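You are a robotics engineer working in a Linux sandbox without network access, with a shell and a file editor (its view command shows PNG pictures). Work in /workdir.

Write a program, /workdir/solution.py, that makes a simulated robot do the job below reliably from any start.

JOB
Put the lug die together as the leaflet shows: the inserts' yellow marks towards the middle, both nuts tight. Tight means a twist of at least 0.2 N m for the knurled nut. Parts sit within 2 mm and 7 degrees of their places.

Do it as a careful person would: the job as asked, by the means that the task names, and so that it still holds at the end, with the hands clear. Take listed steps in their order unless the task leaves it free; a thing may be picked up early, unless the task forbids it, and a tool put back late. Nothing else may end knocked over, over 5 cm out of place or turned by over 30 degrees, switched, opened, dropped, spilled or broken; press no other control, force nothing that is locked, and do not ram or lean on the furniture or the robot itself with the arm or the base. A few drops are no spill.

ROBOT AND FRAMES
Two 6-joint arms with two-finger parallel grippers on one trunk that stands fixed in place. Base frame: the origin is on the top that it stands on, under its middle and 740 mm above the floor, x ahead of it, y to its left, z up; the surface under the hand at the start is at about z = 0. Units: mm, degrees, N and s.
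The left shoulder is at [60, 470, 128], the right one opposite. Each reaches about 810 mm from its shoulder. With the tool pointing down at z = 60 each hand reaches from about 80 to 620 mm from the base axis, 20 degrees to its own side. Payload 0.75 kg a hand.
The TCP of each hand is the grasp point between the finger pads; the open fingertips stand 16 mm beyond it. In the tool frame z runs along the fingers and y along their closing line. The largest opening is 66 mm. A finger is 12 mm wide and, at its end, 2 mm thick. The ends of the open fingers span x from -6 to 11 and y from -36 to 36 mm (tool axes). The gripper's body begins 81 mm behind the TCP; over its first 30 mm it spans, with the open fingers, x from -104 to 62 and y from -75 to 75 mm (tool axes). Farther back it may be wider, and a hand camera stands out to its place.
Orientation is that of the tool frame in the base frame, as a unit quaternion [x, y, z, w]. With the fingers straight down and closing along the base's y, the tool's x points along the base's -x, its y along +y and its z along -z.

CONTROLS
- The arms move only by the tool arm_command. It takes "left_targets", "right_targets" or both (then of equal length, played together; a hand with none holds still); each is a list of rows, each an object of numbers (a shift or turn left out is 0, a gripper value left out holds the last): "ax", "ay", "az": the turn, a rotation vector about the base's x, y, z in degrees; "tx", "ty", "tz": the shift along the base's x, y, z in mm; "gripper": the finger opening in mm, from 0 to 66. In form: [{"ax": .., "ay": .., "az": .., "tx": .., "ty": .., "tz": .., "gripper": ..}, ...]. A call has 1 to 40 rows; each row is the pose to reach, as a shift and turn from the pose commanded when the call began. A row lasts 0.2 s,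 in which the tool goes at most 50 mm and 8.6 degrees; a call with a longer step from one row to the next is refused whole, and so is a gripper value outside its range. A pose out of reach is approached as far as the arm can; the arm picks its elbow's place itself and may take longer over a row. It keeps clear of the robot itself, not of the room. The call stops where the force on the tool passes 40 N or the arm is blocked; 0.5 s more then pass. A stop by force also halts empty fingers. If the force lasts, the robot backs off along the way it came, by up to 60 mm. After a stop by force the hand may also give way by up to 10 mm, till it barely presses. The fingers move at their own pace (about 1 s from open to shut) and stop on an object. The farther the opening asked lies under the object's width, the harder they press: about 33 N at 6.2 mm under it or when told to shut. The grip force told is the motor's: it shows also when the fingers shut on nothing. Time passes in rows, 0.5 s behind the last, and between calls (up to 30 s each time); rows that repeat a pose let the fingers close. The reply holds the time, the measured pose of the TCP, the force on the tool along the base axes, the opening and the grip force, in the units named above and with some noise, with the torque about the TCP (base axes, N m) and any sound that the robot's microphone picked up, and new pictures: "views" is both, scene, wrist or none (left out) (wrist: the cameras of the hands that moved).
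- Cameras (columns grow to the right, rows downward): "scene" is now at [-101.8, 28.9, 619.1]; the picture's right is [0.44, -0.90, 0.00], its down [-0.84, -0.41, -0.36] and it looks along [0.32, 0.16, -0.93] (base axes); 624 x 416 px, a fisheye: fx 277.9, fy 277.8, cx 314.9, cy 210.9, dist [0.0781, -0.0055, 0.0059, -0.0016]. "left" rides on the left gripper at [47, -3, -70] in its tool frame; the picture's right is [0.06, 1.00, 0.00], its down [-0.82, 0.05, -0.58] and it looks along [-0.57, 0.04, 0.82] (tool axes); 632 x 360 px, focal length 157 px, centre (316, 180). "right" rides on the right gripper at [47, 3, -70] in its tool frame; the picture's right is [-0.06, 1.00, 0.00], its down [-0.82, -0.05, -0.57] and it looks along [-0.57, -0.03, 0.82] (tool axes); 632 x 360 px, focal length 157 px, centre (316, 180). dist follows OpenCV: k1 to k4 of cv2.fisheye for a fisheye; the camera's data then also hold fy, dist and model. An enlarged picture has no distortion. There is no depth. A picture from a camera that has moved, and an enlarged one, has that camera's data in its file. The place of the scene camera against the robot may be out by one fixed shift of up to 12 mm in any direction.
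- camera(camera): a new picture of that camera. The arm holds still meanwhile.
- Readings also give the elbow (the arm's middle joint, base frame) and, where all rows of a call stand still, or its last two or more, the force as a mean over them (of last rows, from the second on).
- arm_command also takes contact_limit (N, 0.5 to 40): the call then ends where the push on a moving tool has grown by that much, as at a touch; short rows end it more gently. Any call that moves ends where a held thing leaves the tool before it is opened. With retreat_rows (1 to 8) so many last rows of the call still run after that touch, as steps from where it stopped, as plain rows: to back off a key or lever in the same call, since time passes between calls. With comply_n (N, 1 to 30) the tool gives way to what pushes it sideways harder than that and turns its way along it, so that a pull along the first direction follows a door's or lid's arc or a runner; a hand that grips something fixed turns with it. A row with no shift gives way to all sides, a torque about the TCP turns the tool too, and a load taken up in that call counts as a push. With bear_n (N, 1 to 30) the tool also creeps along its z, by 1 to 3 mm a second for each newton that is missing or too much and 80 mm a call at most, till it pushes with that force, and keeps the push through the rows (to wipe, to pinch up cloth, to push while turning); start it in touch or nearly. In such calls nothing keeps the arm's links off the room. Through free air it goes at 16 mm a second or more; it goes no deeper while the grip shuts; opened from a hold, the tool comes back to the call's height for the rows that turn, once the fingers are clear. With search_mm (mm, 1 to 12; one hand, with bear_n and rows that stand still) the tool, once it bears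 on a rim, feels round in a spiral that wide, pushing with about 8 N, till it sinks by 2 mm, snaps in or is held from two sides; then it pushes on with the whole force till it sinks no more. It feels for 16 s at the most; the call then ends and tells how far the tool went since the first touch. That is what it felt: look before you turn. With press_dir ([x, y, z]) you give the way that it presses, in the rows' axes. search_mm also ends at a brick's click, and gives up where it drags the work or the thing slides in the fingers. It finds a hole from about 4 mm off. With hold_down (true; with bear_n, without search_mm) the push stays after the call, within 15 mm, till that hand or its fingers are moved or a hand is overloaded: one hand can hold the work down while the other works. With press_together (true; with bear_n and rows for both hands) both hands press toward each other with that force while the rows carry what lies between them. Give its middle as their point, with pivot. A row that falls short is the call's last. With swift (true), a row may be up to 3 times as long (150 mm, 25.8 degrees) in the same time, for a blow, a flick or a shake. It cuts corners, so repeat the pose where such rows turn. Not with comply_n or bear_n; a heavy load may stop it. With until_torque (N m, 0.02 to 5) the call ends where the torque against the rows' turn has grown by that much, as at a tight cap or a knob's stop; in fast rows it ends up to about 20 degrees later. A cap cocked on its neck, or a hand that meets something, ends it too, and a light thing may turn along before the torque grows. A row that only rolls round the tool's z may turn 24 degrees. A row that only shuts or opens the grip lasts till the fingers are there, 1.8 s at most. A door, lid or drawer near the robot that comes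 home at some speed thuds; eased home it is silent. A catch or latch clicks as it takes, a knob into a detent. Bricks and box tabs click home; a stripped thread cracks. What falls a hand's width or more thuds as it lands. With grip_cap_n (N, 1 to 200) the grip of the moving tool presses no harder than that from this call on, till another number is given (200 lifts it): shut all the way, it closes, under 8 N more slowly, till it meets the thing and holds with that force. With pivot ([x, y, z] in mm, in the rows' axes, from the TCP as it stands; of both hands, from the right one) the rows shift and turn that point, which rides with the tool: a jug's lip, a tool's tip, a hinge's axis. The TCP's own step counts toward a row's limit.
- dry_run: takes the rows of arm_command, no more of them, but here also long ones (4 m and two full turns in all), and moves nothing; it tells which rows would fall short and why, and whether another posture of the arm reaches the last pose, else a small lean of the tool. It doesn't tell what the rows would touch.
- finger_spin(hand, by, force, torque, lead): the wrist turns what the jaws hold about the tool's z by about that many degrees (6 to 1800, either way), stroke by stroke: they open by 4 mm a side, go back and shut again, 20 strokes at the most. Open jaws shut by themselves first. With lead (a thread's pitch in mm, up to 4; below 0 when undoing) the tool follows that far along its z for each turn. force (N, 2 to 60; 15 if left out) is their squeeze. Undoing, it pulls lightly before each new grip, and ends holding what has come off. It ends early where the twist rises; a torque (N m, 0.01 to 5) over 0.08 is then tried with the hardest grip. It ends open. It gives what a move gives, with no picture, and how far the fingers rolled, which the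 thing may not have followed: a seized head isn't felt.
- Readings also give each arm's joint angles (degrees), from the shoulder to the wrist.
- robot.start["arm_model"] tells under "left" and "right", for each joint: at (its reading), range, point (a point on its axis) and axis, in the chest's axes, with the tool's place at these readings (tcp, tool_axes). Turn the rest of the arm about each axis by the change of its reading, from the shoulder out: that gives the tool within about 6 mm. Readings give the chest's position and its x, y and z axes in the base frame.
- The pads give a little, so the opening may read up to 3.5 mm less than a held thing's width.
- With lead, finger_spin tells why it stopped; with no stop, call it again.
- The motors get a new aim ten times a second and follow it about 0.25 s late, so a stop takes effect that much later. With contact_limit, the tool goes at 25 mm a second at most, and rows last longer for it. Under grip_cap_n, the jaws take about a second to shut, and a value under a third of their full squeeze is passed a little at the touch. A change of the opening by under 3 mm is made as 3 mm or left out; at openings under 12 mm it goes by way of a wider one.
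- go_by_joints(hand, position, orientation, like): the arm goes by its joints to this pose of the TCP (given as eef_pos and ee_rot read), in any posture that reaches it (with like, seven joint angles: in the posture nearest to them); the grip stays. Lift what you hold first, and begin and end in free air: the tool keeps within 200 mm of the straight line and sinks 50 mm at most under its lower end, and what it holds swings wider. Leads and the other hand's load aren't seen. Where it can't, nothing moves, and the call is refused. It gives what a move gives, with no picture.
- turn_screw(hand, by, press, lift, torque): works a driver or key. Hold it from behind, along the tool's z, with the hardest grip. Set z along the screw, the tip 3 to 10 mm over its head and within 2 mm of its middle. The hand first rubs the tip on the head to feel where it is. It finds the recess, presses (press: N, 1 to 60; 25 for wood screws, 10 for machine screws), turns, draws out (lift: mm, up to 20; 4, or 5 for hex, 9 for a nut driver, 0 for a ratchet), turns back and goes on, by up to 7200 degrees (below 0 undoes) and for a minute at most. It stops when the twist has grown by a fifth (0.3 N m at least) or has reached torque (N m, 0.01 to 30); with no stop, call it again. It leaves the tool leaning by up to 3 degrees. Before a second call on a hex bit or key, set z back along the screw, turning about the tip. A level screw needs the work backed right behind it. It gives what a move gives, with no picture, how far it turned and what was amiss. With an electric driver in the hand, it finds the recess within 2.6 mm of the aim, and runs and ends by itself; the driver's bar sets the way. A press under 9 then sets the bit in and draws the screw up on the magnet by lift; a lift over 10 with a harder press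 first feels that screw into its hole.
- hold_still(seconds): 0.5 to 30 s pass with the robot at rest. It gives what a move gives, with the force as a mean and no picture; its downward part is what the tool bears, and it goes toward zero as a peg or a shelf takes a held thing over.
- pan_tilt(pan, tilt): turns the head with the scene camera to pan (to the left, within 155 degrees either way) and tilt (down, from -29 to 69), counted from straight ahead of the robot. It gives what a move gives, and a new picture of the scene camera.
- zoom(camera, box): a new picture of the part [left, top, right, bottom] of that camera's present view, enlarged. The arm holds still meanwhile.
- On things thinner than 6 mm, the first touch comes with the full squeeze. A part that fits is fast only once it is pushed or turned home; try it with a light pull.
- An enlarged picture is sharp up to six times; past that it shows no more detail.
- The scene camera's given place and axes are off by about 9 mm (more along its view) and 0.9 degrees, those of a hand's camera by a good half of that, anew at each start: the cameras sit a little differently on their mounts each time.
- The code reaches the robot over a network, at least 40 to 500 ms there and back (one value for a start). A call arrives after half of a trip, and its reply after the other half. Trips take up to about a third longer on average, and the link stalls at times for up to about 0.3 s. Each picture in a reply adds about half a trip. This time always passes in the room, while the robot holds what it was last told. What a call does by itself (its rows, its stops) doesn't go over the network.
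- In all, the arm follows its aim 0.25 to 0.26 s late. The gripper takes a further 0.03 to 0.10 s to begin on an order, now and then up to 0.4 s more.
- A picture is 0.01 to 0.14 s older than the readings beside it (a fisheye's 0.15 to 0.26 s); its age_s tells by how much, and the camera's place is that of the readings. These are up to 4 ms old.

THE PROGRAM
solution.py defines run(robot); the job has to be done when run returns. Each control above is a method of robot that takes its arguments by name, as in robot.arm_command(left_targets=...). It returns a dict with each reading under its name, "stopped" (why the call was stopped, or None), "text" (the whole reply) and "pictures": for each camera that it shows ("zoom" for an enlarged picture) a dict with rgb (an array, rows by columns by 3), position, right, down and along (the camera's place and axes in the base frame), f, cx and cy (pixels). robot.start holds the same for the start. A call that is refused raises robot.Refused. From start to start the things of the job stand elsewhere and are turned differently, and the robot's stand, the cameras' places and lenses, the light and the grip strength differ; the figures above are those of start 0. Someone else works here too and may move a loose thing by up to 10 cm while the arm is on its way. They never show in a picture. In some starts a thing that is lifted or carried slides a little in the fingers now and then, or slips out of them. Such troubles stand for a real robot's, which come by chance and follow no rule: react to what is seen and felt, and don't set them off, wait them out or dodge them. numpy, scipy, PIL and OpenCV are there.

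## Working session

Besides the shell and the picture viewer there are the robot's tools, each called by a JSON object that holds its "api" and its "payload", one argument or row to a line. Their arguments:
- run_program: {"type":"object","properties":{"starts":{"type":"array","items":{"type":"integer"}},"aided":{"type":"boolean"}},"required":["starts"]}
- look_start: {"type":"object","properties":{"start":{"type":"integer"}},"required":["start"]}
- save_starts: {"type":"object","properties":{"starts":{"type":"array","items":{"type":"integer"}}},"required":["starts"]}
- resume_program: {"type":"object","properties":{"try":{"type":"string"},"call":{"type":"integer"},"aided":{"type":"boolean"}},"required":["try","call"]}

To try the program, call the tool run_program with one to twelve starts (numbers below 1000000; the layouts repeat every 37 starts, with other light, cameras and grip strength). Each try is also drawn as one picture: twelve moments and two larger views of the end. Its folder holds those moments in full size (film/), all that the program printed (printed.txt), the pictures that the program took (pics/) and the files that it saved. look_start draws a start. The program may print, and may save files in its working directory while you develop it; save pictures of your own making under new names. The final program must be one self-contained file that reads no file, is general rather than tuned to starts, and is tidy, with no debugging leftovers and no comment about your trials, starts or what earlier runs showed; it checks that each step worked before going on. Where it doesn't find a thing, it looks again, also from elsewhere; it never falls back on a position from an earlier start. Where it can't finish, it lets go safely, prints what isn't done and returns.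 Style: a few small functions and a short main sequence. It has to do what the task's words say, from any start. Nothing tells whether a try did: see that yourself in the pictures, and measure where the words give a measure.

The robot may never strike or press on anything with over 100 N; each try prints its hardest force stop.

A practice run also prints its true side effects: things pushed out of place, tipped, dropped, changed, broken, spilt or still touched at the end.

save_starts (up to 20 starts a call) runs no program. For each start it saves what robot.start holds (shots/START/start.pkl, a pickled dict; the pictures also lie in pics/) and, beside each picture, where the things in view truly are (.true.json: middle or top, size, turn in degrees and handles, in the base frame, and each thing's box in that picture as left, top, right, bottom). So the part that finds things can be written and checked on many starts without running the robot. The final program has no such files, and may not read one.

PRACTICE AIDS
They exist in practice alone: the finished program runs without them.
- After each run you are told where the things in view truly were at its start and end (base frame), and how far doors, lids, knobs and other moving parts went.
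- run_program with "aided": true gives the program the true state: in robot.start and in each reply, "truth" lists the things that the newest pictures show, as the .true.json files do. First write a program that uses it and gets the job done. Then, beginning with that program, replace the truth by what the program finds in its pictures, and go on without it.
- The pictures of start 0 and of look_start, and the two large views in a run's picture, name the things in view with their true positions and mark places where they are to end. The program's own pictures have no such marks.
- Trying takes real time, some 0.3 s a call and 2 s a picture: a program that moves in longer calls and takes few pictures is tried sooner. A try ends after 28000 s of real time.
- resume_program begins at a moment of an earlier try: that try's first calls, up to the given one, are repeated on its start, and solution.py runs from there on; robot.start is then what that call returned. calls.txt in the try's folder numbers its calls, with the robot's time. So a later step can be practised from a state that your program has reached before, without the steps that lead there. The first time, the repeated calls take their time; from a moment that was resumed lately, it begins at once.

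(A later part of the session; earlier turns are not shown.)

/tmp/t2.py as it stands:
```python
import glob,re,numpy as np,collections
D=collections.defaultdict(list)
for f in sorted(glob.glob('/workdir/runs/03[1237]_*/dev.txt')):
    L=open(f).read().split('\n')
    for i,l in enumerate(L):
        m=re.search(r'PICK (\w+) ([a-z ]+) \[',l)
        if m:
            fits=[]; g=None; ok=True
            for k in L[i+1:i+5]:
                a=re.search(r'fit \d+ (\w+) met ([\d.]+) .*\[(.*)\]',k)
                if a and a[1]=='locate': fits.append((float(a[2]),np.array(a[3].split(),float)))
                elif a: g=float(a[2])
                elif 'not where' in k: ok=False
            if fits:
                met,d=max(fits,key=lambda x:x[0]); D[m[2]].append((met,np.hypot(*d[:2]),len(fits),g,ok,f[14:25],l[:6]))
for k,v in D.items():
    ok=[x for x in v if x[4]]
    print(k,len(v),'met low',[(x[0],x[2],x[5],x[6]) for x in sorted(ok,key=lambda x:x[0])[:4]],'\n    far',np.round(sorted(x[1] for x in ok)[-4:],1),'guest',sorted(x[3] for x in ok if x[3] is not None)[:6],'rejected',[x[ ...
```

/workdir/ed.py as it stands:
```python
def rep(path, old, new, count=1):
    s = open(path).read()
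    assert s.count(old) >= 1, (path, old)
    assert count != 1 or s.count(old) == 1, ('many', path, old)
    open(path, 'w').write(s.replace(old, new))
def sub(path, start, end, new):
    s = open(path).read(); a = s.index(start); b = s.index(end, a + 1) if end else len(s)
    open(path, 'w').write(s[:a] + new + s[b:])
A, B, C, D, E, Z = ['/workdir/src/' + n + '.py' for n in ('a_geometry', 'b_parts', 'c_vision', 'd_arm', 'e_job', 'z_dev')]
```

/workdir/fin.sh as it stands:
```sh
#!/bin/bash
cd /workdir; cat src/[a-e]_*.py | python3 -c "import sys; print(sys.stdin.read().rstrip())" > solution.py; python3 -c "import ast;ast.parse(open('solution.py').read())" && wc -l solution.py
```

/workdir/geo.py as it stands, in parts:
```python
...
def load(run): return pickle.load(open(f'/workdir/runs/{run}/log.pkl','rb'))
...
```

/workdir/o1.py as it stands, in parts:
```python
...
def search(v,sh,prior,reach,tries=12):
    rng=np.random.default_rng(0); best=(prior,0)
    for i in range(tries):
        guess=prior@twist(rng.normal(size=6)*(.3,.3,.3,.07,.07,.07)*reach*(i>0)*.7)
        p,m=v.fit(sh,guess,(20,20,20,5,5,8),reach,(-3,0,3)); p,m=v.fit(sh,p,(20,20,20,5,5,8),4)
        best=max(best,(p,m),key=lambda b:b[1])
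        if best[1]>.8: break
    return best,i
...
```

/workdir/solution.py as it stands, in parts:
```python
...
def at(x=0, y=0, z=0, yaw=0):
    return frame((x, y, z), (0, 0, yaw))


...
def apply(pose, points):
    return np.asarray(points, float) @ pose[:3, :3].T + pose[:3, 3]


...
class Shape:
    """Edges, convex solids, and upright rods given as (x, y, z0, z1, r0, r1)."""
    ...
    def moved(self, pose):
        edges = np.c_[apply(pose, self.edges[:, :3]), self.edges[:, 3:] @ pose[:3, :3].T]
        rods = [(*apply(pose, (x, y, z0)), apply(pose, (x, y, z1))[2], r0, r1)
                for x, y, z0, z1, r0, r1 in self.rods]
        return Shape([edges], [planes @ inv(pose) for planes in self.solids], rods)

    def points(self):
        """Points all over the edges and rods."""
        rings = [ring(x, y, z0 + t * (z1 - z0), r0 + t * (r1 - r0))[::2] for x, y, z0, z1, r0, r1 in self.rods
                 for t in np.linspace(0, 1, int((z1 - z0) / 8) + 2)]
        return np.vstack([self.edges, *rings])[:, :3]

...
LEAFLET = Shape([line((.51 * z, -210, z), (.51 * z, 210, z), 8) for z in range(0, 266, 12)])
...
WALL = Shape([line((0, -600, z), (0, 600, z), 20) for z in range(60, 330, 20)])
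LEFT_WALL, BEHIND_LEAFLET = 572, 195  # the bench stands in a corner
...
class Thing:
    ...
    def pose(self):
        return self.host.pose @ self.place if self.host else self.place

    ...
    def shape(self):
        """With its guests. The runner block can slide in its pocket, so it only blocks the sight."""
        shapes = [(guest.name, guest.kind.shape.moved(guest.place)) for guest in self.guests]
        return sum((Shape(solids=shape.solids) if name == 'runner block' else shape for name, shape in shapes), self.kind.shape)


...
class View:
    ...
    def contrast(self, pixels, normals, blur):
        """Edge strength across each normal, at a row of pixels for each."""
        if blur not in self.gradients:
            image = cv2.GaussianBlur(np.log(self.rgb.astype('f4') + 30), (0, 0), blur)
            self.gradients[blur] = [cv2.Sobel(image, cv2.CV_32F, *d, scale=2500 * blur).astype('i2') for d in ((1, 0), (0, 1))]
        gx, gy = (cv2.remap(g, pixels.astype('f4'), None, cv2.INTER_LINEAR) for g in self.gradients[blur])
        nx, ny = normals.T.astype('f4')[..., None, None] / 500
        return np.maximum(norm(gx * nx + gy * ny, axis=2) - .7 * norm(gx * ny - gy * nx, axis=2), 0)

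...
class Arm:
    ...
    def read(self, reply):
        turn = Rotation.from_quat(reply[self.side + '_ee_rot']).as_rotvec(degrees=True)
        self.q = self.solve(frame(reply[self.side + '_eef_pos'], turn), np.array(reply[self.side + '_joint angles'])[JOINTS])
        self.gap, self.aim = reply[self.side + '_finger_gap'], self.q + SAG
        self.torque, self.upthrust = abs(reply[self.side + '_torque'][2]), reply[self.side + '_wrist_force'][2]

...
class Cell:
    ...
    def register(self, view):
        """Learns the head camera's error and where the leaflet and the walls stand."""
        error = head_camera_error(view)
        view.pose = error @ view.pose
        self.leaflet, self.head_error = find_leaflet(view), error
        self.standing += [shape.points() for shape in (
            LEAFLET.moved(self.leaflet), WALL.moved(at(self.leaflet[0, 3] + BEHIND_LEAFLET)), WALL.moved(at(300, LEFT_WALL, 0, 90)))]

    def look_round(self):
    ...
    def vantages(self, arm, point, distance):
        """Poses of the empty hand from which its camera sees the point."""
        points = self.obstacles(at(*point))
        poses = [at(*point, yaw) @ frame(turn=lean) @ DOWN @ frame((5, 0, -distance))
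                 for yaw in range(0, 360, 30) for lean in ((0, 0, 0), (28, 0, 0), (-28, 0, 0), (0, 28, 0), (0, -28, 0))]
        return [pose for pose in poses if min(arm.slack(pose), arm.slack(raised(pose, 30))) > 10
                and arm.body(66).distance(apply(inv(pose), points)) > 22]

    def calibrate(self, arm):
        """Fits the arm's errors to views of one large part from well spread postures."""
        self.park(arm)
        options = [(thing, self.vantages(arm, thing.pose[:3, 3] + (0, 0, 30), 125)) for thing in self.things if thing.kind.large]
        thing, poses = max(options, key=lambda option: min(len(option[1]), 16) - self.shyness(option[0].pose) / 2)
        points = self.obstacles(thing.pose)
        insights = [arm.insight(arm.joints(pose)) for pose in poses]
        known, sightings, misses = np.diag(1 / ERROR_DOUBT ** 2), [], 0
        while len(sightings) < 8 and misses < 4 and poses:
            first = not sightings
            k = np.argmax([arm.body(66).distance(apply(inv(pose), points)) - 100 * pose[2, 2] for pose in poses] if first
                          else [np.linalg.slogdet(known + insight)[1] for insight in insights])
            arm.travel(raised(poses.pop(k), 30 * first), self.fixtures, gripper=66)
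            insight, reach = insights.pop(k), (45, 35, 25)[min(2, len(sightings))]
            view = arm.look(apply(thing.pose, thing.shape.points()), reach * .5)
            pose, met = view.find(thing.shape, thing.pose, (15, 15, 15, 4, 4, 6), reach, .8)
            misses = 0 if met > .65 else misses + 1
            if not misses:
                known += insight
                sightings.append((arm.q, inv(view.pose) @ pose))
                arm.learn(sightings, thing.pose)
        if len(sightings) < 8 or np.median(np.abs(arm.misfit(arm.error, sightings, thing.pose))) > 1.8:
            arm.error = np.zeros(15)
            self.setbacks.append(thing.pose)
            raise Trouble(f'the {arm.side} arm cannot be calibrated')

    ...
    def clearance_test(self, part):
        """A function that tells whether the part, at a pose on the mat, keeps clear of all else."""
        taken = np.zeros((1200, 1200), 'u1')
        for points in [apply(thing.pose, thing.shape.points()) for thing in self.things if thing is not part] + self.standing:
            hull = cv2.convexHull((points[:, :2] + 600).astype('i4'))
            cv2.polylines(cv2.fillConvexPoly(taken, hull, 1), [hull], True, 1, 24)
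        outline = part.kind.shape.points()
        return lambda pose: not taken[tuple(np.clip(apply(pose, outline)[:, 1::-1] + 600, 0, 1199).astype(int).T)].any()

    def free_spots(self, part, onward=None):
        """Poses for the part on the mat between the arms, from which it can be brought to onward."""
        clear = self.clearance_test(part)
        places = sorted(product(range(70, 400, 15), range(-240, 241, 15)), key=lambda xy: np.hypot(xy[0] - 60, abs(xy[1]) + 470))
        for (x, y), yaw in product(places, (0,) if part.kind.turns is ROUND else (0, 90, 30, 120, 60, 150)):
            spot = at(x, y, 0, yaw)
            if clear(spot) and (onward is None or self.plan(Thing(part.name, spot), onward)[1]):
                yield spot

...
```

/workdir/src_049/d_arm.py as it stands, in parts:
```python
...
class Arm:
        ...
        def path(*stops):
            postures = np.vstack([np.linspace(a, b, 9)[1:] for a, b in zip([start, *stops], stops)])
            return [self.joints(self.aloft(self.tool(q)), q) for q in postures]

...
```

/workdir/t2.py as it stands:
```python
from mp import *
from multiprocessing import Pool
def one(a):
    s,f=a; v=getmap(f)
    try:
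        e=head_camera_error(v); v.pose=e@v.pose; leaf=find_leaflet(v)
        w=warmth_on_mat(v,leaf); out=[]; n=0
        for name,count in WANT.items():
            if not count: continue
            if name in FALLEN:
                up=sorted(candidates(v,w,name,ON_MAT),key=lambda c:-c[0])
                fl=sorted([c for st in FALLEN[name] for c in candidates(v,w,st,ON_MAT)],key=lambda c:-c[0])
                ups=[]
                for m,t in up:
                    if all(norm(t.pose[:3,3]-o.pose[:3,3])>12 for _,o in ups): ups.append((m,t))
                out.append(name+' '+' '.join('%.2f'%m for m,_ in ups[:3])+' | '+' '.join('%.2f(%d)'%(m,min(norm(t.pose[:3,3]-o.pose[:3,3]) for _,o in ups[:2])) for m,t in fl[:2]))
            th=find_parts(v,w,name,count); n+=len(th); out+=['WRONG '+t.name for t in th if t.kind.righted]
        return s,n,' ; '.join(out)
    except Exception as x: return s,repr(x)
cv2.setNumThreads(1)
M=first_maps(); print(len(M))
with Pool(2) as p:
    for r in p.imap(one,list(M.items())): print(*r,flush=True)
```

{"api": "run_program", "payload": {
  "starts": [0,1,2,3,5,7],
  "aided": true
}}

```text
start 0: the program ran to its end; ended at 1095 s after 594 calls; force stops 0; side effects: none; picture: runs/051_start0/film.png
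truly, at the start (base frame, mm): die base middle [222.0, -64.0, 43.0], turned 106.0 degrees; spacer rail middle [396.0, 303.0, 17.0], turned 27.0 degrees; spacer rail middle [105.0, 20.0, 17.0], turned -118.0 degrees; ejector plate middle [270.0, 154.0, 5.0], turned 155.0 degrees; ejector pin middle [257.0, -207.0, 32.0], turned -92.0 degrees; ejector pin middle [256.0, -240.0, 32.0], turned -92.0 degrees; return spring middle [100.0, -193.0, 12.0], turned -45.0 degrees; return spring middle [316.0, -187.0, 12.0], turned 5.0 degrees; holder plate middle [402.0, -91.0, 7.0], turned 112.0 degrees; runner block middle [26.0, 202.0, 8.0], turned 173.0 degrees; cavity insert middle [211.0, 307.0, 8.0], turned -34.0 degrees; cavity insert middle [290.0, 274.0, 8.0], turned -6.0 degrees; sprue cone middle [65.0, -290.0, 15.0], turned -135.0 degrees; washer middle [366.0, -280.0, 15.0], turned -105.0 degrees; washer middle [353.0, -328.0, 15.0], turned -105.0 degrees; knurled nut middle [404.0, 178.0, 11.0], turned 163.0 degrees
truly, at the end (base frame, mm): die base middle [221.0, -64.0, 43.0], turned 106.0 degrees; spacer rail middle [239.0, -124.0, 35.0], turned -74.0 degrees; spacer rail middle [204.0, -3.0, 35.0], turned -74.0 degrees; ejector plate middle [270.0, 154.0, 5.0], turned 155.0 degrees; ejector pin middle [257.0, -207.0, 32.0], turned -92.0 degrees; ejector pin middle [256.0, -240.0, 32.0], turned -92.0 degrees; ejector pin middle [255.0, -273.0, 32.0], turned -92.0 degrees; ejector pin middle [254.0, -306.0, 32.0], turned -92.0 degrees; return spring middle [316.0, -187.0, 12.0], turned 5.0 degrees; holder plate middle [402.0, -91.0, 7.0], turned 112.0 degrees; runner block middle [26.0, 202.0, 8.0], turned 173.0 degrees; cavity insert middle [211.0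, 307.0, 8.0], turned -34.0 degrees; cavity insert middle [290.0, 274.0, 8.0], turned -6.0 degrees; washer middle [366.0, -280.0, 15.0], turned -105.0 degrees; washer middle [353.0, -328.0, 15.0], turned -105.0 degrees; knurled nut middle [239.0, -125.0, 86.0], turned -15.0 degrees

start 1: the program ran to its end; ended at 367 s after 223 calls; force stops 0; side effects: none; picture: runs/051_start1/film.png
truly, at the start (base frame, mm): die base middle [283.0, 34.0, 43.0], turned -87.0 degrees; spacer rail middle [352.0, 225.0, 17.0], turned -77.0 degrees; spacer rail middle [151.0, 138.0, 17.0], turned -108.0 degrees; ejector plate middle [188.0, 332.0, 5.0], turned 22.0 degrees; return spring middle [33.0, -272.0, 12.0], turned 67.0 degrees; return spring middle [342.0, -160.0, 12.0], turned -45.0 degrees; holder plate middle [406.0, -55.0, 7.0], turned -91.0 degrees; runner block middle [419.0, 76.0, 8.0], turned 26.0 degrees; cavity insert middle [255.0, 200.0, 8.0], turned -170.0 degrees; cavity insert middle [434.0, 371.0, 8.0], turned 106.0 degrees; sprue cone middle [344.0, -225.0, 15.0], turned 145.0 degrees; washer middle [238.0, -256.0, 15.0], turned -90.0 degrees; washer middle [238.0, -306.0, 15.0], turned -90.0 degrees; knurled nut middle [223.0, -169.0, 11.0], turned -108.0 degrees; knurled nut middle [362.0, -384.0, 11.0], turned -75.0 degrees; washer rest middle [238.0, -281.0, 8.0], turned -90.0 degrees
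truly, at the end (base frame, mm): die base middle [283.0, 34.0, 43.0], turned -87.0 degrees; spacer rail middle [352.0, 225.0, 17.0], turned -77.0 degrees; spacer rail middle [151.0, 138.0, 17.0], turned -108.0 degrees; ejector plate middle [188.0, 332.0, 5.0], turned 22.0 degrees; return spring middle [33.0, -272.0, 12.0], turned 67.0 degrees; return spring middle [342.0, -160.0, 12.0], turned -45.0 degrees; holder plate middle [406.0, -55.0, 7.0], turned -91.0 degrees; runner block middle [419.0, 76.0, 8.0], turned 26.0 degrees; cavity insert middle [255.0, 200.0, 8.0], turned -170.0 degrees; cavity insert middle [434.0, 371.0, 8.0], turned 106.0 degrees; sprue cone middle [344.0, -225.0, 15.0], turned 145.0 degrees; washer middle [238.0, -256.0, 15.0], turned -90.0 degrees; washer middle [238.0, -306.0, 15.0], turned -90.0 degrees; knurled nut middle [287.0, -178.0, 12.0], turned -106.0 degrees; knurled nut middle [111.0, -12.0, 12.0], turned 168.0 degrees; washer rest middle [238.0, -281.0, 8.0], turned -90.0 degrees
Trying again: the nut is not where it was
Trying again: min() iterable argument is empty
Trying again: min() iterable argument is empty
Trying again: min() iterable argument is empty
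Trying again: min() iterable argument is empty
Trying again: min() iterable argument is empty

start 2: the program ran to its end; ended at 507 s after 321 calls; force stops 0; side effects: none; picture: runs/051_start2/film.png
truly, at the start (base frame, mm): die base middle [229.0, -40.0, 43.0], turned -90.0 degrees; spacer rail middle [415.0, 134.0, 17.0], turned -75.0 degrees; spacer rail middle [321.0, 309.0, 17.0], turned 141.0 degrees; ejector plate middle [284.0, 183.0, 5.0], turned -169.0 degrees; ejector pin middle [254.0, -185.0, 32.0], turned -100.0 degrees; ejector pin middle [249.0, -218.0, 32.0], turned -100.0 degrees; ejector pin middle [243.0, -250.0, 32.0], turned -100.0 degrees; ejector pin middle [238.0, -283.0, 32.0], turned -100.0 degrees; return spring middle [143.0, -271.0, 12.0], turned -121.0 degrees; return spring middle [448.0, -335.0, 12.0], turned -31.0 degrees; holder plate middle [332.0, 18.0, 7.0], turned 88.0 degrees; runner block middle [423.0, 214.0, 8.0], turned 134.0 degrees; cavity insert middle [118.0, 12.0, 8.0], turned 89.0 degrees; cavity insert middle [406.0, 288.0, 8.0], turned -83.0 degrees; sprue cone middle [425.0, -287.0, 15.0], turned -53.0 degrees; washer middle [327.0, -189.0, 15.0], turned -95.0 degrees
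truly, at the end (base frame, mm): die base middle [229.0, -40.0, 43.0], turned -90.0 degrees; spacer rail middle [415.0, 134.0, 17.0], turned -75.0 degrees; spacer rail middle [321.0, 309.0, 17.0], turned 141.0 degrees; ejector plate middle [284.0, 183.0, 5.0], turned -169.0 degrees; ejector pin middle [254.0, -185.0, 32.0], turned -100.0 degrees; ejector pin middle [249.0, -218.0, 32.0], turned -100.0 degrees; ejector pin middle [243.0, -250.0, 32.0], turned -100.0 degrees; ejector pin middle [238.0, -283.0, 32.0], turned -100.0 degrees; holder plate middle [332.0, 18.0, 7.0], turned 88.0 degrees; runner block middle [423.0, 214.0, 8.0], turned 134.0 degrees; cavity insert middle [118.0, 12.0, 8.0], turned 89.0 degrees; cavity insert middle [406.0, 288.0, 8.0], turned -83.0 degrees; sprue cone middle [425.0, -287.0, 15.0], turned -53.0 degrees; washer middle [327.0, -189.0, 15.0], turned -95.0 degrees; washer middle [322.0, -239.0, 15.0], turned -95.0 degrees; knurled nut middle [230.0, 23.0, 86.0], turned 12.0 degrees

start 3: the program ran to its end; ended at 1004 s after 622 calls; force stops 0; side effects: none; picture: runs/051_start3/film.png
truly, at the start (base frame, mm): die base middle [135.0, 37.0, 43.0], turned -87.0 degrees; spacer rail middle [296.0, 142.0, 17.0], turned -127.0 degrees; spacer rail middle [110.0, -140.0, 17.0], turned -29.0 degrees; ejector plate middle [25.0, 280.0, 5.0], turned -108.0 degrees; ejector pin middle [165.0, -213.0, 32.0], turned -96.0 degrees; ejector pin middle [161.0, -245.0, 32.0], turned -96.0 degrees; ejector pin middle [158.0, -278.0, 32.0], turned -96.0 degrees; ejector pin middle [154.0, -311.0, 32.0], turned -96.0 degrees; return spring middle [326.0, -95.0, 12.0], turned 0.0 degrees; return spring middle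 [35.0, -250.0, 12.0], turned 177.0 degrees; holder plate middle [254.0, 12.0, 7.0], turned -99.0 degrees; runner block middle [212.0, 178.0, 8.0], turned -27.0 degrees; cavity insert middle [333.0, 250.0, 8.0], turned 63.0 degrees; cavity insert middle [121.0, 191.0, 8.0], turned -149.0 degrees; sprue cone middle [232.0, -96.0, 15.0], turned 171.0 degrees; washer middle [234.0, -187.0, 15.0], turned -92.0 degrees
truly, at the end (base frame, mm): die base middle [135.0, 38.0, 43.0], turned -87.0 degrees; spacer rail middle [137.0, -25.0, 35.0], turned 93.0 degrees; spacer rail middle [132.0, 102.0, 35.0], turned -88.0 degrees; ejector plate middle [25.0, 280.0, 5.0], turned -108.0 degrees; return spring middle [326.0, -95.0, 12.0], turned 0.0 degrees; return spring middle [35.0, -250.0, 12.0], turned 177.0 degrees; holder plate middle [254.0, 12.0, 7.0], turned -99.0 degrees; runner block middle [212.0, 178.0, 8.0], turned -27.0 degrees; cavity insert middle [333.0, 250.0, 8.0], turned 63.0 degrees; cavity insert middle [121.0, 191.0, 8.0], turned -149.0 degrees; sprue cone middle [232.0, -96.0, 15.0], turned 171.0 degrees; washer middle [234.0, -187.0, 15.0], turned -92.0 degrees; washer middle [232.0, -237.0, 15.0], turned -92.0 degrees; knurled nut middle [132.0, 101.0, 86.0], turned -99.0 degrees; knurled nut middle [138.0, -25.0, 86.0], turned -152.0 degrees; door plate middle [316.0, -696.0, 15.0], turned -90.0 degrees
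Trying again: the nut is not where it was

start 5: the program ran to its end; ended at 546 s after 323 calls; force stops 0; side effects: none; picture: runs/051_start5/film.png
truly, at the start (base frame, mm): die base middle [188.0, -11.0, 43.0], turned 87.0 degrees; spacer rail middle [315.0, 131.0, 17.0], turned -2.0 degrees; spacer rail middle [265.0, 315.0, 17.0], turned -98.0 degrees; ejector plate middle [352.0, 245.0, 5.0], turned 10.0 degrees; return spring middle [330.0, 59.0, 12.0], turned -166.0 degrees; return spring middle [391.0, -218.0, 12.0], turned -44.0 degrees; holder plate middle [404.0, 13.0, 7.0], turned -104.0 degrees; runner block middle [177.0, 196.0, 8.0], turned 10.0 degrees; cavity insert middle [410.0, 404.0, 8.0], turned -63.0 degrees; cavity insert middle [432.0, 170.0, 8.0], turned -19.0 degrees; sprue cone middle [304.0, -139.0, 15.0], turned 117.0 degrees; washer middle [260.0, -240.0, 15.0], turned -113.0 degrees; washer middle [240.0, -286.0, 15.0], turned -113.0 degrees; knurled nut middle [355.0, -107.0, 11.0], turned -89.0 degrees; knurled nut middle [317.0, -378.0, 11.0], turned 86.0 degrees; washer rest middle [250.0, -263.0, 8.0], turned -113.0 degrees
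truly, at the end (base frame, mm): die base middle [188.0, -11.0, 43.0], turned 87.0 degrees; spacer rail middle [315.0, 131.0, 17.0], turned -2.0 degrees; spacer rail middle [265.0, 315.0, 17.0], turned -98.0 degrees; ejector plate middle [352.0, 245.0, 5.0], turned 10.0 degrees; return spring middle [330.0, 59.0, 12.0], turned -166.0 degrees; return spring middle [391.0, -218.0, 12.0], turned -44.0 degrees; holder plate middle [404.0, 13.0, 7.0], turned -104.0 degrees; runner block middle [177.0, 196.0, 8.0], turned 10.0 degrees; cavity insert middle [410.0, 404.0, 8.0], turned -63.0 degrees; cavity insert middle [432.0, 170.0, 8.0], turned -19.0 degrees; sprue cone middle [304.0, -139.0, 15.0], turned 117.0 degrees; washer middle [260.0, -240.0, 15.0], turned -113.0 degrees; washer middle [240.0, -286.0, 15.0], turned -113.0 degrees; knurled nut middle [191.0, 52.0, 86.0], turned 161.0 degrees; knurled nut middle [185.0, -74.0, 86.0], turned -56.0 degrees; washer rest middle [250.0, -263.0, 8.0], turned -113.0 degrees

start 7: the program ran to its end; ended at 936 s after 525 calls; force stops 0; side effects: none; picture: runs/051_start7/film.png
truly, at the start (base frame, mm): die base middle [206.0, -53.0, 43.0], turned 2.0 degrees; spacer rail middle [248.0, 224.0, 17.0], turned -82.0 degrees; spacer rail middle [239.0, 46.0, 17.0], turned -54.0 degrees; ejector plate middle [327.0, 279.0, 5.0], turned -82.0 degrees; ejector pin middle [258.0, -189.0, 32.0], turned -83.0 degrees; ejector pin middle [262.0, -222.0, 32.0], turned -83.0 degrees; ejector pin middle [266.0, -255.0, 32.0], turned -83.0 degrees; ejector pin middle [270.0, -287.0, 32.0], turned -83.0 degrees; return spring middle [239.0, 117.0, 12.0], turned 87.0 degrees; holder plate middle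 [392.0, -42.0, 7.0], turned 90.0 degrees; runner block middle [232.0, 272.0, 8.0], turned -90.0 degrees; cavity insert middle [421.0, 288.0, 8.0], turned -80.0 degrees; cavity insert middle [516.0, 315.0, 8.0], turned -174.0 degrees; washer middle [379.0, -174.0, 15.0], turned -120.0 degrees; washer middle [354.0, -218.0, 15.0], turned -120.0 degrees; knurled nut middle [108.0, -271.0, 11.0], turned -127.0 degrees
truly, at the end (base frame, mm): die base middle [206.0, -53.0, 43.0], turned 2.0 degrees; spacer rail middle [248.0, 224.0, 17.0], turned -82.0 degrees; spacer rail middle [239.0, 46.0, 17.0], turned -54.0 degrees; ejector plate middle [327.0, 279.0, 5.0], turned -82.0 degrees; ejector pin middle [258.0, -189.0, 32.0], turned -83.0 degrees; ejector pin middle [262.0, -222.0, 32.0], turned -83.0 degrees; ejector pin middle [266.0, -255.0, 32.0], turned -83.0 degrees; ejector pin middle [270.0, -287.0, 32.0], turned -83.0 degrees; return spring middle [239.0, 117.0, 12.0], turned 87.0 degrees; holder plate middle [392.0, -42.0, 7.0], turned 90.0 degrees; runner block middle [232.0, 272.0, 8.0], turned -90.0 degrees; cavity insert middle [421.0, 288.0, 8.0], turned -80.0 degrees; cavity insert middle [516.0, 315.0, 8.0], turned -174.0 degrees; core pin middle [218.0, -194.0, 17.0], turned -83.0 degrees; core pin middle [222.0, -227.0, 17.0], turned -83.0 degrees; washer middle [379.0, -174.0, 15.0], turned -120.0 degrees
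Trying again: the right arm was stopped: stopped in row 7 (right hand): the held thing left the tool; the commanded pose is now the measured one
Trying again: the right arm was stopped: stopped in row 5 (right hand): the held thing left the tool; the commanded pose is now the measured one
```

```bash
cd /workdir && for s in 1 3 7; do echo "## $s"; grep -E "DROP|  now|PICK|  put|TROUBLE|FILL|DONE|fit .* locate met 0.[0-6]" runs/051_start$s/dev.txt | cut -c1-200 | head -50; done; grep -c "ALL DONE" runs/051_start*/dev.txt
```

```text
## 1
[98] PICK right nut [ 361.64 -383.35   75.  ] lean -45 q [ 34.  28. 104. -26.  86. -29.] st 418
[116] DROP nut up 0.061993550218961156 h 70
[135]   now [('nut', [223.0, -168.0, 0.0]), ('nut aslant', [115.0, -16.0, -49.0])] [([223.0, -169.0, 11.0], -108.0, 0), ([111.0, -12.0, 12.0], 168.0, 65)]
[135] PICK right nut [ 222.56 -168.32  -15.  ] lean -45 q [ 39.  27. 106.  37.  80.  38.] st 410
[139]   fit 34 locate met 0.01 n 101 f 942 [-3.57  0.28 -0.02 -0.   -0.    0.  ]
[140]   fit 35 locate met 0.07 n 86 f 523 [-21.78 -10.28   0.22   0.    -0.01  -0.  ]
## 3
[102] PICK left rail [297.74 138.49  51.79] lean 45 q [ 72.  36.  88. -37.  88. 135.] st 473
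[125] DROP rail up 0.03409621470191067 h 30
[144]   now [('rail', [109.0, -141.0, 151.0]), ('rail on its side', [412.0, 284.0, 115.0])] [([410.0, 290.0, 11.0], 113.0, 90), ([110.0, -140.0, 17.0], -29.0, 0)]
[144] PICK right nut [ 314.12 -339.13  -30.  ] lean -45 q [ 10.  25. 110.  22.  83.  24.] st 396
[148]   fit 122 locate met 0.01 n 99 f 936 [ 0.43 -1.25 -0.01  0.    0.    0.  ]
[149]   fit 123 locate met 0.02 n 93 f 517 [-19.46  -4.03   0.06   0.    -0.01   0.  ]
[167] PICK right nut [ 362.05 -389.1   -45.  ] lean -45 q [ -1.  28. 105.  24.  84.  27.] st 415
[186] DROP nut up 0.13225326022164124 h 70
[204]   now [('nut', [322.0, -222.0, 0.0]), ('nut aslant', [421.0, -281.0, -55.0])] []
[204] PICK right nut [ 322.46 -221.72  -60.  ] lean -45 q [ 21.  21. 118.  46.  63.  45.] st 363
[224] DROP nut up 0.12967251527465268 h 110
[256]   now [('nut aslant', [419.0, -282.0, -54.0]), ('nut aslant', [313.0, -277.0, -66.0])] []
[256] ===== FILL rail
[256] PICK right rail [ 108.11 -141.62  150.8 ] lean 15 q [ 75.   7. 124.  15.  48. -93.] st 337
[328] ===== FILL rail
[328] PICK left rail on its side [409.85 282.39 114.93] lean -45 q [ 10.  12. 134.  84.  37.  49.] st 287
[367]   put rail [311.15  -0.96  -0.41]
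[367] PICK left rail [311.15  -0.96  -0.41] lean 15 q [ 67.  37.  73. -17.  66.  72.] st 519
[424] ===== FILL nut
[424] PICK right nut aslant [ 419.18 -281.85  -53.66] lean -32 q [15. 29. 97. 27. 71. 50.] st 446
[492]   put nut [ 71.29 -61.66  59.97]
[492] PICK left nut [ 71.29 -61.66  29.97] lean -15 q [ 83.  37.  74.  14.  64. 105.] st 514
[531] ===== FILL nut
[531] PICK right nut aslant [ 313.21 -276.79  -66.03] lean -32 q [ 18.  11. 127.  36.  54.  53.] st 322
[581]   put nut [ 71.02 -61.17  59.9 ]
[581] PICK right nut [ 71.02 -61.17 -15.1 ] lean 0 q [ 90.  21. 102.  -4.  57. 101.] st 425
[619] ALL DONE
## 7
[100] PICK right nut [ 105.63 -271.93  105.  ] lean -45 q [ 89.  18. 121.  -8.  83.  -8.] st 347
[117] DROP nut up 0.1414260035831093 h 110
[135]   now [('nut', [154.0, -353.0, 0.0]), ('nut on its side', [409.0, 89.0, -75.0])] [([407.0, 100.0, 13.0], -163.0, 90)]
[135] PICK right nut [ 154.42 -353.45 -165.  ] lean 45 q [  32.   10.  135.   16.   78. -168.] st 288
[155] DROP nut up 0.1457059270987659 h 70
[173]   now [('nut aslant', [128.0, -288.0, 89.0]), ('nut on its side', [409.0, 89.0, -75.0])] [([407.0, 100.0, 13.0], -163.0, 90)]
[173] ===== FILL nut
[173] PICK right nut aslant [ 128.35 -287.95   89.16] lean -32 q [ 76.   9. 129.  -3.  73.  -7.] st 313
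[207]   put nut [  84.83  -16.1  -135.15]
[207] PICK right nut [ 84.83 -16.1  -15.15] lean 0 q [ 86.  26.  92.   4.  60. 104.] st 463
[223] TROUBLE fill Trouble the right arm was stopped: stopped in row 7 (right hand): the held thing left the tool; the commanded pose is now the measured one 
[242] PICK right nut upside down [  72.91  -73.9  -135.  ] lean -45 q [108.  14. 132. -74.  39. -49.] st 302
[288]   put nut on its side [159.6   31.13 150.01]
[288] PICK left nut on its side [159.6   31.13 150.01] lean -45 q [ 94.  20. 118. -65.  45. 119.] st 363
[330]   put nut [  83.51  -15.17 -135.06]
[330] PICK right nut [ 83.51 -15.17 -15.06] lean 0 q [ 86.  27.  92.   4.  60. 104.] st 463
[372] ===== FILL nut
[372] PICK left nut on its side [409.17  88.5  -75.42] lean 0 q [ 46.  38.  72.   3.  71. -26.] st 523
[410]   put nut on its side [100.03  16.13  -0.21]
[410] PICK left nut on its side [100.03  16.13  -0.21] lean -45 q [  66.   38.   84.   45.   83. -127.] st 489
[447]   put nut [  84.    -14.82 -134.78]
[447] PICK right nut [ 84.   -14.82 -14.78] lean 0 q [ 86.  27.  91.   4.  60. 103.] st 464
[466] TROUBLE fill Trouble the right arm was stopped: stopped in row 5 (right hand): the held thing left the tool; the commanded pose is now the measured one 
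[485] PICK right nut [ 83.56 -17.02 -15.  ] lean 0 q [ 86.  26.  92.   4.  60. 104.] st 462
[522]   fit 72 locate met 0.69 n 570 f 518 [ 0.2  -0.13 -0.1  -0.21 -0.21  0.07]
[522] ALL DONE
runs/051_start0/dev.txt:1
runs/051_start1/dev.txt:0
runs/051_start2/dev.txt:1
runs/051_start3/dev.txt:1
runs/051_start5/dev.txt:1
runs/051_start7/dev.txt:1
```

```bash
cd /workdir && tail -n +1 runs/051_start1/dev.txt | sed -n '/^\[135\] PICK/,$p' | cut -c1-330 | head -14; python3 - <<'E'
import pickle,numpy as np
L=pickle.load(open('/workdir/runs/051_start1/log.pkl','rb'))
for n,name,k,o in L:
    if 133<=n<=146:
        t=o.get('truth',[]); t=t.get('things',[]) if isinstance(t,dict) else t
        print(n,name,o.get('right_eef_pos'),o.get('right_finger_gap'),[(x['centre'],x['tilt']) for x in t if 'nut' in x['name']])
E
```

```text
[135] PICK right nut [ 222.56 -168.32  -15.  ] lean -45 q [ 39.  27. 106.  37.  80.  38.] st 410
[139]   fit 34 locate met 0.01 n 101 f 942 [-3.57  0.28 -0.02 -0.   -0.    0.  ]
[140]   fit 35 locate met 0.07 n 86 f 523 [-21.78 -10.28   0.22   0.    -0.01  -0.  ]
[140] RECOVER
[141]   grip 46.8 -> 46.8
[158] SURVEY 15 [('die', 282, 34, 93), ('pin', 119, -159, -57), ('hol', 406, -55, 89), ('eje', 187, 332, 22), ('was', 238, -280, 90), ('ins', 433, 372, 106), ('ins', 255, 200, -169), ('rai', 351, 225, 103), ('rai', 150, 137, 73), ('run', 418, 76, 26), ('nut', 281, -176, 167), ('nut', 115, -16, -49), ('spr', 33, -271, 0), ('spr',
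[158] RECOVER
[171] SURVEY 15 [('die', 282, 34, 93), ('pin', 119, -159, -57), ('hol', 406, -55, 89), ('eje', 187, 332, 22), ('was', 238, -280, 90), ('ins', 434, 372, 106), ('ins', 255, 200, -169), ('rai', 351, 225, 103), ('rai', 150, 137, 72), ('run', 418, 76, 26), ('nut', 281, -176, 165), ('nut', 115, -16, -49), ('spr', 33, -271, 0), ('spr',
[171] RECOVER
[184] SURVEY 15 [('die', 282, 34, 93), ('pin', 119, -159, -57), ('hol', 406, -55, 89), ('eje', 187, 332, 22), ('was', 238, -280, 90), ('ins', 433, 372, 106), ('ins', 255, 200, -169), ('rai', 351, 225, 103), ('rai', 150, 137, 73), ('run', 418, 76, 26), ('nut', 281, -176, 165), ('nut', 115, -16, -49), ('spr', 33, -271, 0), ('spr',
[184] RECOVER
[197] SURVEY 15 [('die', 282, 34, 93), ('pin', 119, -159, -57), ('hol', 406, -55, 89), ('eje', 187, 332, 22), ('was', 238, -280, 90), ('ins', 434, 372, 105), ('ins', 255, 200, -169), ('rai', 351, 225, 103), ('rai', 150, 137, 72), ('run', 418, 76, 26), ('nut', 281, -176, 163), ('nut', 115, -16, -49), ('spr', 33, -271, 0), ('spr',
[197] RECOVER
[210] SURVEY 15 [('die', 282, 34, 93), ('pin', 119, -159, -57), ('hol', 406, -55, 89), ('eje', 187, 332, 22), ('was', 238, -280, 90), ('ins', 434, 372, 106), ('ins', 255, 200, -169), ('rai', 150, 137, 73), ('rai', 351, 225, 103), ('run', 418, 76, 26), ('nut', 281, -176, 167), ('nut', 115, -16, -49), ('spr', 342, -160, 0), ('spr'
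133 zoom None None [([223.0, -169.0, 11.0], 0), ([111.0, -12.0, 12.0], 65)]
134 zoom None None [([223.0, -169.0, 11.0], 0), ([111.0, -12.0, 12.0], 65)]
135 zoom None None [([223.0, -169.0, 11.0], 0), ([111.0, -12.0, 12.0], 65)]
136 arm_command [332.2, -447.6, 261.2] 65.8 [([223.0, -169.0, 11.0], 0), ([111.0, -12.0, 12.0], 65)]
137 arm_command [239.0, -171.3, 127.4] 36.8 [([223.0, -169.0, 11.0], 0), ([111.0, -12.0, 12.0], 65)]
138 arm_command [238.9, -168.5, 64.3] 36.8 [([287.0, -178.0, 12.0], 65), ([111.0, -12.0, 12.0], 65)]
139 zoom None None [([287.0, -178.0, 12.0], 65), ([111.0, -12.0, 12.0], 65)]
140 zoom None None [([287.0, -178.0, 12.0], 65), ([111.0, -12.0, 12.0], 65)]
141 arm_command [238.8, -168.5, 64.3] 46.8 [([287.0, -178.0, 12.0], 65), ([111.0, -12.0, 12.0], 65)]
142 arm_command [238.2, -168.8, 103.4] 46.8 [([287.0, -178.0, 12.0], 65), ([111.0, -12.0, 12.0], 65)]
143 arm_command [237.5, -170.0, 131.4] 46.8 [([287.0, -178.0, 12.0], 65), ([111.0, -12.0, 12.0], 65)]
144 arm_command [326.9, -447.0, 265.4] 46.8 [([287.0, -178.0, 12.0], 65), ([111.0, -12.0, 12.0], 65)]
145 arm_command [330.9, -448.0, 260.6] 46.8 [([287.0, -178.0, 12.0], 65), ([111.0, -12.0, 12.0], 65)]
146 pan_tilt [331.0, -448.0, 260.8] 46.8 [([287.0, -178.0, 12.0], 65), ([111.0, -12.0, 12.0], 65)]
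```

```bash
cd /workdir && grep -h -E "not where it was" runs/0[345]*_start*/printed.txt | sort | uniq -c | sort -rn | cut -c1-110; for f in $(grep -l -E "locate met 0\.[0-3]" runs/0[345]*/dev.txt); do awk -v f=$f '/PICK/{p=$4" "$5; c=0} /locate met 0\.[0-3]/{c++; if(c==2) print f, p}' $f; done | sed 's#runs/##; s#/dev.txt##' | sort | uniq -c | head -60
```

```text
      8 Trying again: the nut is not where it was
      3 Trying again: the rail is not where it was
      1 Trying again: the runner block is not where it was
      1 Trying again: the holder plate is not where it was
      1 Stopped: the rail is not where it was. Not done: put in the rail; put in the ejector plate; put in the
      1 <run_path>.Trouble: the nut is not where it was
      1     raise Trouble(f'the {thing.name} is not where it was')
      1 031_start37 runner block
      1 031_start43 holder plate
      1 033_start50 insert [444.37
      1 033_start50 rail [260.27
      1 033_start52 runner block
      1 037_start51 spring [
      1 037_start53 runner block
      1 037_start55 holder plate
      1 037_start74 ejector plate
      1 039_start117 holder plate
      1 039_start20 rail [85.03
      1 039_start24 runner block
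      1 039_start91 rail [332.15
      1 048_start202 rail [330.88
      3 049_start132 nut [
      1 049_start132 runner block
      1 051_start1 nut [
      1 051_start3 nut [
```

```bash
cd /workdir && cat > a13.py <<'E'
import pickle,glob,numpy as np,os
for d in sorted(glob.glob('runs/0[345]*_start*')):
    if not os.path.exists(d+'/log.pkl'): continue
    try: L=pickle.load(open(d+'/log.pkl','rb'))
    except Exception: continue
    prev=None; hands={}
    for n,name,k,o in L:
        for s in ('left','right'):
            if o.get(s+'_eef_pos'): hands[s]=(np.array(o[s+'_eef_pos']),o[s+'_finger_gap'],o.get(s+'_gripper_force',0))
        t=o.get('truth'); 
        if not t: continue
        t=t.get('things',[]) if isinstance(t,dict) else t
        if prev and not any(h[2]>3 for h in hands.values()) and not was_held:
            for x in t:
                same=[y for y in prev if y['name']==x['name']]
                now=[y for y in t if y['name']==x['name']]
                if same and len(same)==len(now) and all(np.linalg.norm(np.subtract(y['centre'],x['centre']))>12 for y in same):
                    gone=[y for y in same if all(np.linalg.norm(np.subtract(y['centre'],z['centre']))>12 for z in now)]
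                    if gone and gone[0]['centre'][2]<25 and np.linalg.norm(np.subtract(gone[0]['centre'],x['centre']))<125 and name=='arm_command': print(d[5:],n,x['name'],gone[0]['centre'],'->',x['centre'],'tilt',x['tilt'])
        prev=t; was_held=any(h[2]>3 for h in hands.values())
E
timeout 550 python3 a13.py | head -60
```

```text
031_start37 611 runner block [26.0, 202.0, 8.0] -> [109.0, 216.0, 8.0] tilt 0
031_start38 1345 ejector plate [281.0, 37.0, 23.0] -> [294.0, 4.0, 23.0] tilt 0
031_start38 1515 ejector plate [306.0, -9.0, 23.0] -> [293.0, 4.0, 23.0] tilt 0
031_start38 1572 ejector plate [293.0, 5.0, 23.0] -> [286.0, 23.0, 23.0] tilt 0
031_start43 625 holder plate [432.0, -12.0, 7.0] -> [425.0, 18.0, 7.0] tilt 0
031_start44 1163 ejector plate [210.0, -59.0, 23.0] -> [223.0, -47.0, 23.0] tilt 0
031_start44 1305 ejector plate [224.0, -44.0, 23.0] -> [217.0, -20.0, 23.0] tilt 0
031_start45 1218 ejector plate [122.0, -17.0, 23.0] -> [111.0, 3.0, 23.0] tilt 0
031_start45 1284 ejector plate [114.0, 7.0, 23.0] -> [132.0, 15.0, 23.0] tilt 0
031_start45 1342 ejector plate [132.0, 15.0, 23.0] -> [132.0, 31.0, 23.0] tilt 0
031_start45 1401 ejector plate [133.0, 30.0, 23.0] -> [136.0, 43.0, 23.0] tilt 0
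033_start50 104 spacer rail [260.0, 186.0, 17.0] -> [246.0, 276.0, 17.0] tilt 0
033_start52 992 runner block [196.0, 255.0, 8.0] -> [196.0, 313.0, 8.0] tilt 0
037_start51 463 return spring [495.0, -272.0, 12.0] -> [448.0, -297.0, 12.0] tilt 0
037_start53 580 runner block [218.0, 279.0, 8.0] -> [154.0, 257.0, 8.0] tilt 0
037_start55 507 holder plate [358.0, -55.0, 7.0] -> [388.0, -65.0, 7.0] tilt 0
037_start74 223 ejector plate [270.0, 154.0, 5.0] -> [183.0, 111.0, 5.0] tilt 0
039_start117 547 holder plate [432.0, -12.0, 7.0] -> [417.0, 34.0, 7.0] tilt 0
039_start20 207 spacer rail [85.0, 2.0, 17.0] -> [131.0, -20.0, 17.0] tilt 0
039_start24 577 runner block [324.0, 365.0, 8.0] -> [363.0, 330.0, 8.0] tilt 0
039_start91 104 spacer rail [330.0, 99.0, 17.0] -> [381.0, 89.0, 17.0] tilt 0
048_start202 101 spacer rail [330.0, 99.0, 17.0] -> [382.0, 91.0, 17.0] tilt 0
049_start132 563 runner block [113.0, 255.0, 8.0] -> [164.0, 280.0, 8.0] tilt 0
049_start135 503 holder plate [378.0, -86.0, 7.0] -> [386.0, -31.0, 7.0] tilt 0
051_start1 138 knurled nut [223.0, -169.0, 11.0] -> [287.0, -178.0, 12.0] tilt 65
```

```bash
cd /workdir && ./fin.sh && awk '{ if (length($0)>125) print FILENAME": "FNR": "length($0) }' solution.py; python3 - <<'E'
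import ast,re
src=open('/workdir/solution.py').read(); tree=ast.parse(src)
names=set(n.id for n in ast.walk(tree) if isinstance(n,ast.Name) and isinstance(n.ctx,ast.Load))|set(n.attr for n in ast.walk(tree) if isinstance(n,ast.Attribute))
defs=[n.name for n in ast.walk(tree) if isinstance(n,(ast.FunctionDef,ast.ClassDef))]+[n.id for n in ast.walk(tree) if isinstance(n,ast.Name) and isinstance(n.ctx,ast.Store)]+[a.asname or a.name for n in ast.walk(tree) if isinstance(n,(ast.Import,ast.ImportFrom)) for a in n.names]
print('unused',sorted(set(d for d in defs if d not in names)))
import builtins
args=set(a.arg for n in ast.walk(tree) if isinstance(n,ast.arguments) for a in n.args+n.kwonlyargs+[x for x in (n.vararg,n.kwarg) if x])|set(n.name for n in ast.walk(tree) if isinstance(n,ast.ExceptHandler))
print('undefined',sorted(set(n.id for n in ast.walk(tree) if isinstance(n,ast.Name) and isinstance(n.ctx,ast.Load))-set(defs)-args-set(dir(builtins))))
print('longest',sorted(((n.end_lineno-n.lineno+1,n.name) for n in ast.walk(tree) if isinstance(n,ast.FunctionDef)),reverse=True)[:8])
print([l for l in src.split('\n') if re.search(r'open\(|pickle|truth|print\(',l)])
E
timeout 500 python3 t2.py > t2.out 2>&1; grep -c . t2.out; grep -v " 15 " t2.out; grep WRONG t2.out; head -3 t2.out
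```

```text
1589 solution.py
solution.py: 360: 128
solution.py: 392: 127
solution.py: 1042: 133
solution.py: 1100: 129
solution.py: 1157: 126
solution.py: 1166: 129
unused ['_', '__add__', 'run']
undefined []
longest [(28, 'pick'), (25, 'calibrate'), (24, 'likely_places'), (22, 'put_in'), (21, 'run_down'), (19, 'sink'), (19, 'look_round'), (18, 'travel')]
["        print(f'A nut is tight at {torque:.2f} N m')", "                print(f'Trying again: {trouble}')", "        print(f'Stopped: {trouble}. Not done:', '; '.join(step[0] for step in steps))", "        print(f'The hands are not clear: {trouble}')"]
65
70
117 14 rail 1.91 1.87 |  ; nut 1.97 1.93 | 1.57(8) 1.55(10)
27 14 rail 1.87 1.85 |  ; nut 1.92 1.88 | 1.57(7) 1.57(7)
70
0 15 rail 1.95 1.89 | 1.49(6) ; nut 1.97 1.95 | 1.55(10) 1.48(2)
1 15 rail 1.83 1.82 |  ; nut 1.93 1.92 | 1.54(7) 1.52(6)
```

```bash
cd /workdir && for n in 360 392 1042 1100 1157 1166; do sed -n ${n}p solution.py; done; cat > e6.py <<'E'
from ed import *
rep(B, "    return sum((Shape(solids=shape.solids) if name == 'runner block' else shape for name, shape in shapes), self.kind.shape)",
       "    shapes = [Shape(solids=shape.solids) if name == 'runner block' else shape for name, shape in shapes]\n        return sum(shapes, self.kind.shape)")
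rep(C, "            self.gradients[blur] = [cv2.Sobel(image, cv2.CV_32F, *d, scale=2500 * blur).astype('i2') for d in ((1, 0), (0, 1))]",
       "            self.gradients[blur] = [cv2.Sobel(image, cv2.CV_32F, *order, scale=2500 * blur).astype('i2')\n                                    for order in ((1, 0), (0, 1))]")
rep(E, """        self.standing += [shape.points() for shape in (
            LEAFLET.moved(self.leaflet), WALL.moved(at(self.leaflet[0, 3] + BEHIND_LEAFLET)), WALL.moved(at(300, LEFT_WALL, 0, 90)))]
""", """        walls = [WALL.moved(at(self.leaflet[0, 3] + BEHIND_LEAFLET)), WALL.moved(at(300, LEFT_WALL, 0, 90))]
        self.standing += [shape.points() for shape in (LEAFLET.moved(self.leaflet), *walls)]
""")
rep(E, "        options = [(thing, self.vantages(arm, thing.pose[:3, 3] + (0, 0, 30), 125)) for thing in self.things if thing.kind.large]",
       "        options = [(thing, self.vantages(arm, thing.pose[:3, 3] + (0, 0, 30), 125))\n                   for thing in self.things if thing.kind.large]")
rep(E, "        for points in [apply(thing.pose, thing.shape.points()) for thing in self.things if thing is not part] + self.standing:",
       "        others = [apply(thing.pose, thing.shape.points()) for thing in self.things if thing is not part]\n        for points in others + self.standing:")
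rep(E, "        places = sorted(product(range(70, 400, 15), range(-240, 241, 15)), key=lambda xy: np.hypot(xy[0] - 60, abs(xy[1]) + 470))",
       "        places = sorted(product(range(70, 400, 15), range(-240, 241, 15)),\n                        key=lambda xy: np.hypot(xy[0] - 60, abs(xy[1]) + 470))")
E
python3 e6.py && ./fin.sh && awk '{ if (length($0)>125) print FNR": "length($0) }' solution.py; grep -n -A4 "The runner block can slide" solution.py; rm -rf src_052; cp -r src src_052; cp solution.py final_052.py
```

```text
        return sum((Shape(solids=shape.solids) if name == 'runner block' else shape for name, shape in shapes), self.kind.shape)
            self.gradients[blur] = [cv2.Sobel(image, cv2.CV_32F, *d, scale=2500 * blur).astype('i2') for d in ((1, 0), (0, 1))]
            LEAFLET.moved(self.leaflet), WALL.moved(at(self.leaflet[0, 3] + BEHIND_LEAFLET)), WALL.moved(at(300, LEFT_WALL, 0, 90)))]
        options = [(thing, self.vantages(arm, thing.pose[:3, 3] + (0, 0, 30), 125)) for thing in self.things if thing.kind.large]
        for points in [apply(thing.pose, thing.shape.points()) for thing in self.things if thing is not part] + self.standing:
        places = sorted(product(range(70, 400, 15), range(-240, 241, 15)), key=lambda xy: np.hypot(xy[0] - 60, abs(xy[1]) + 470))
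1594 solution.py
358:        """With its guests. The runner block can slide in its pocket, so it only blocks the sight."""
359-        shapes = [(guest.name, guest.kind.shape.moved(guest.place)) for guest in self.guests]
360-        shapes = [Shape(solids=shape.solids) if name == 'runner block' else shape for name, shape in shapes]
361-        return sum(shapes, self.kind.shape)
362-
```

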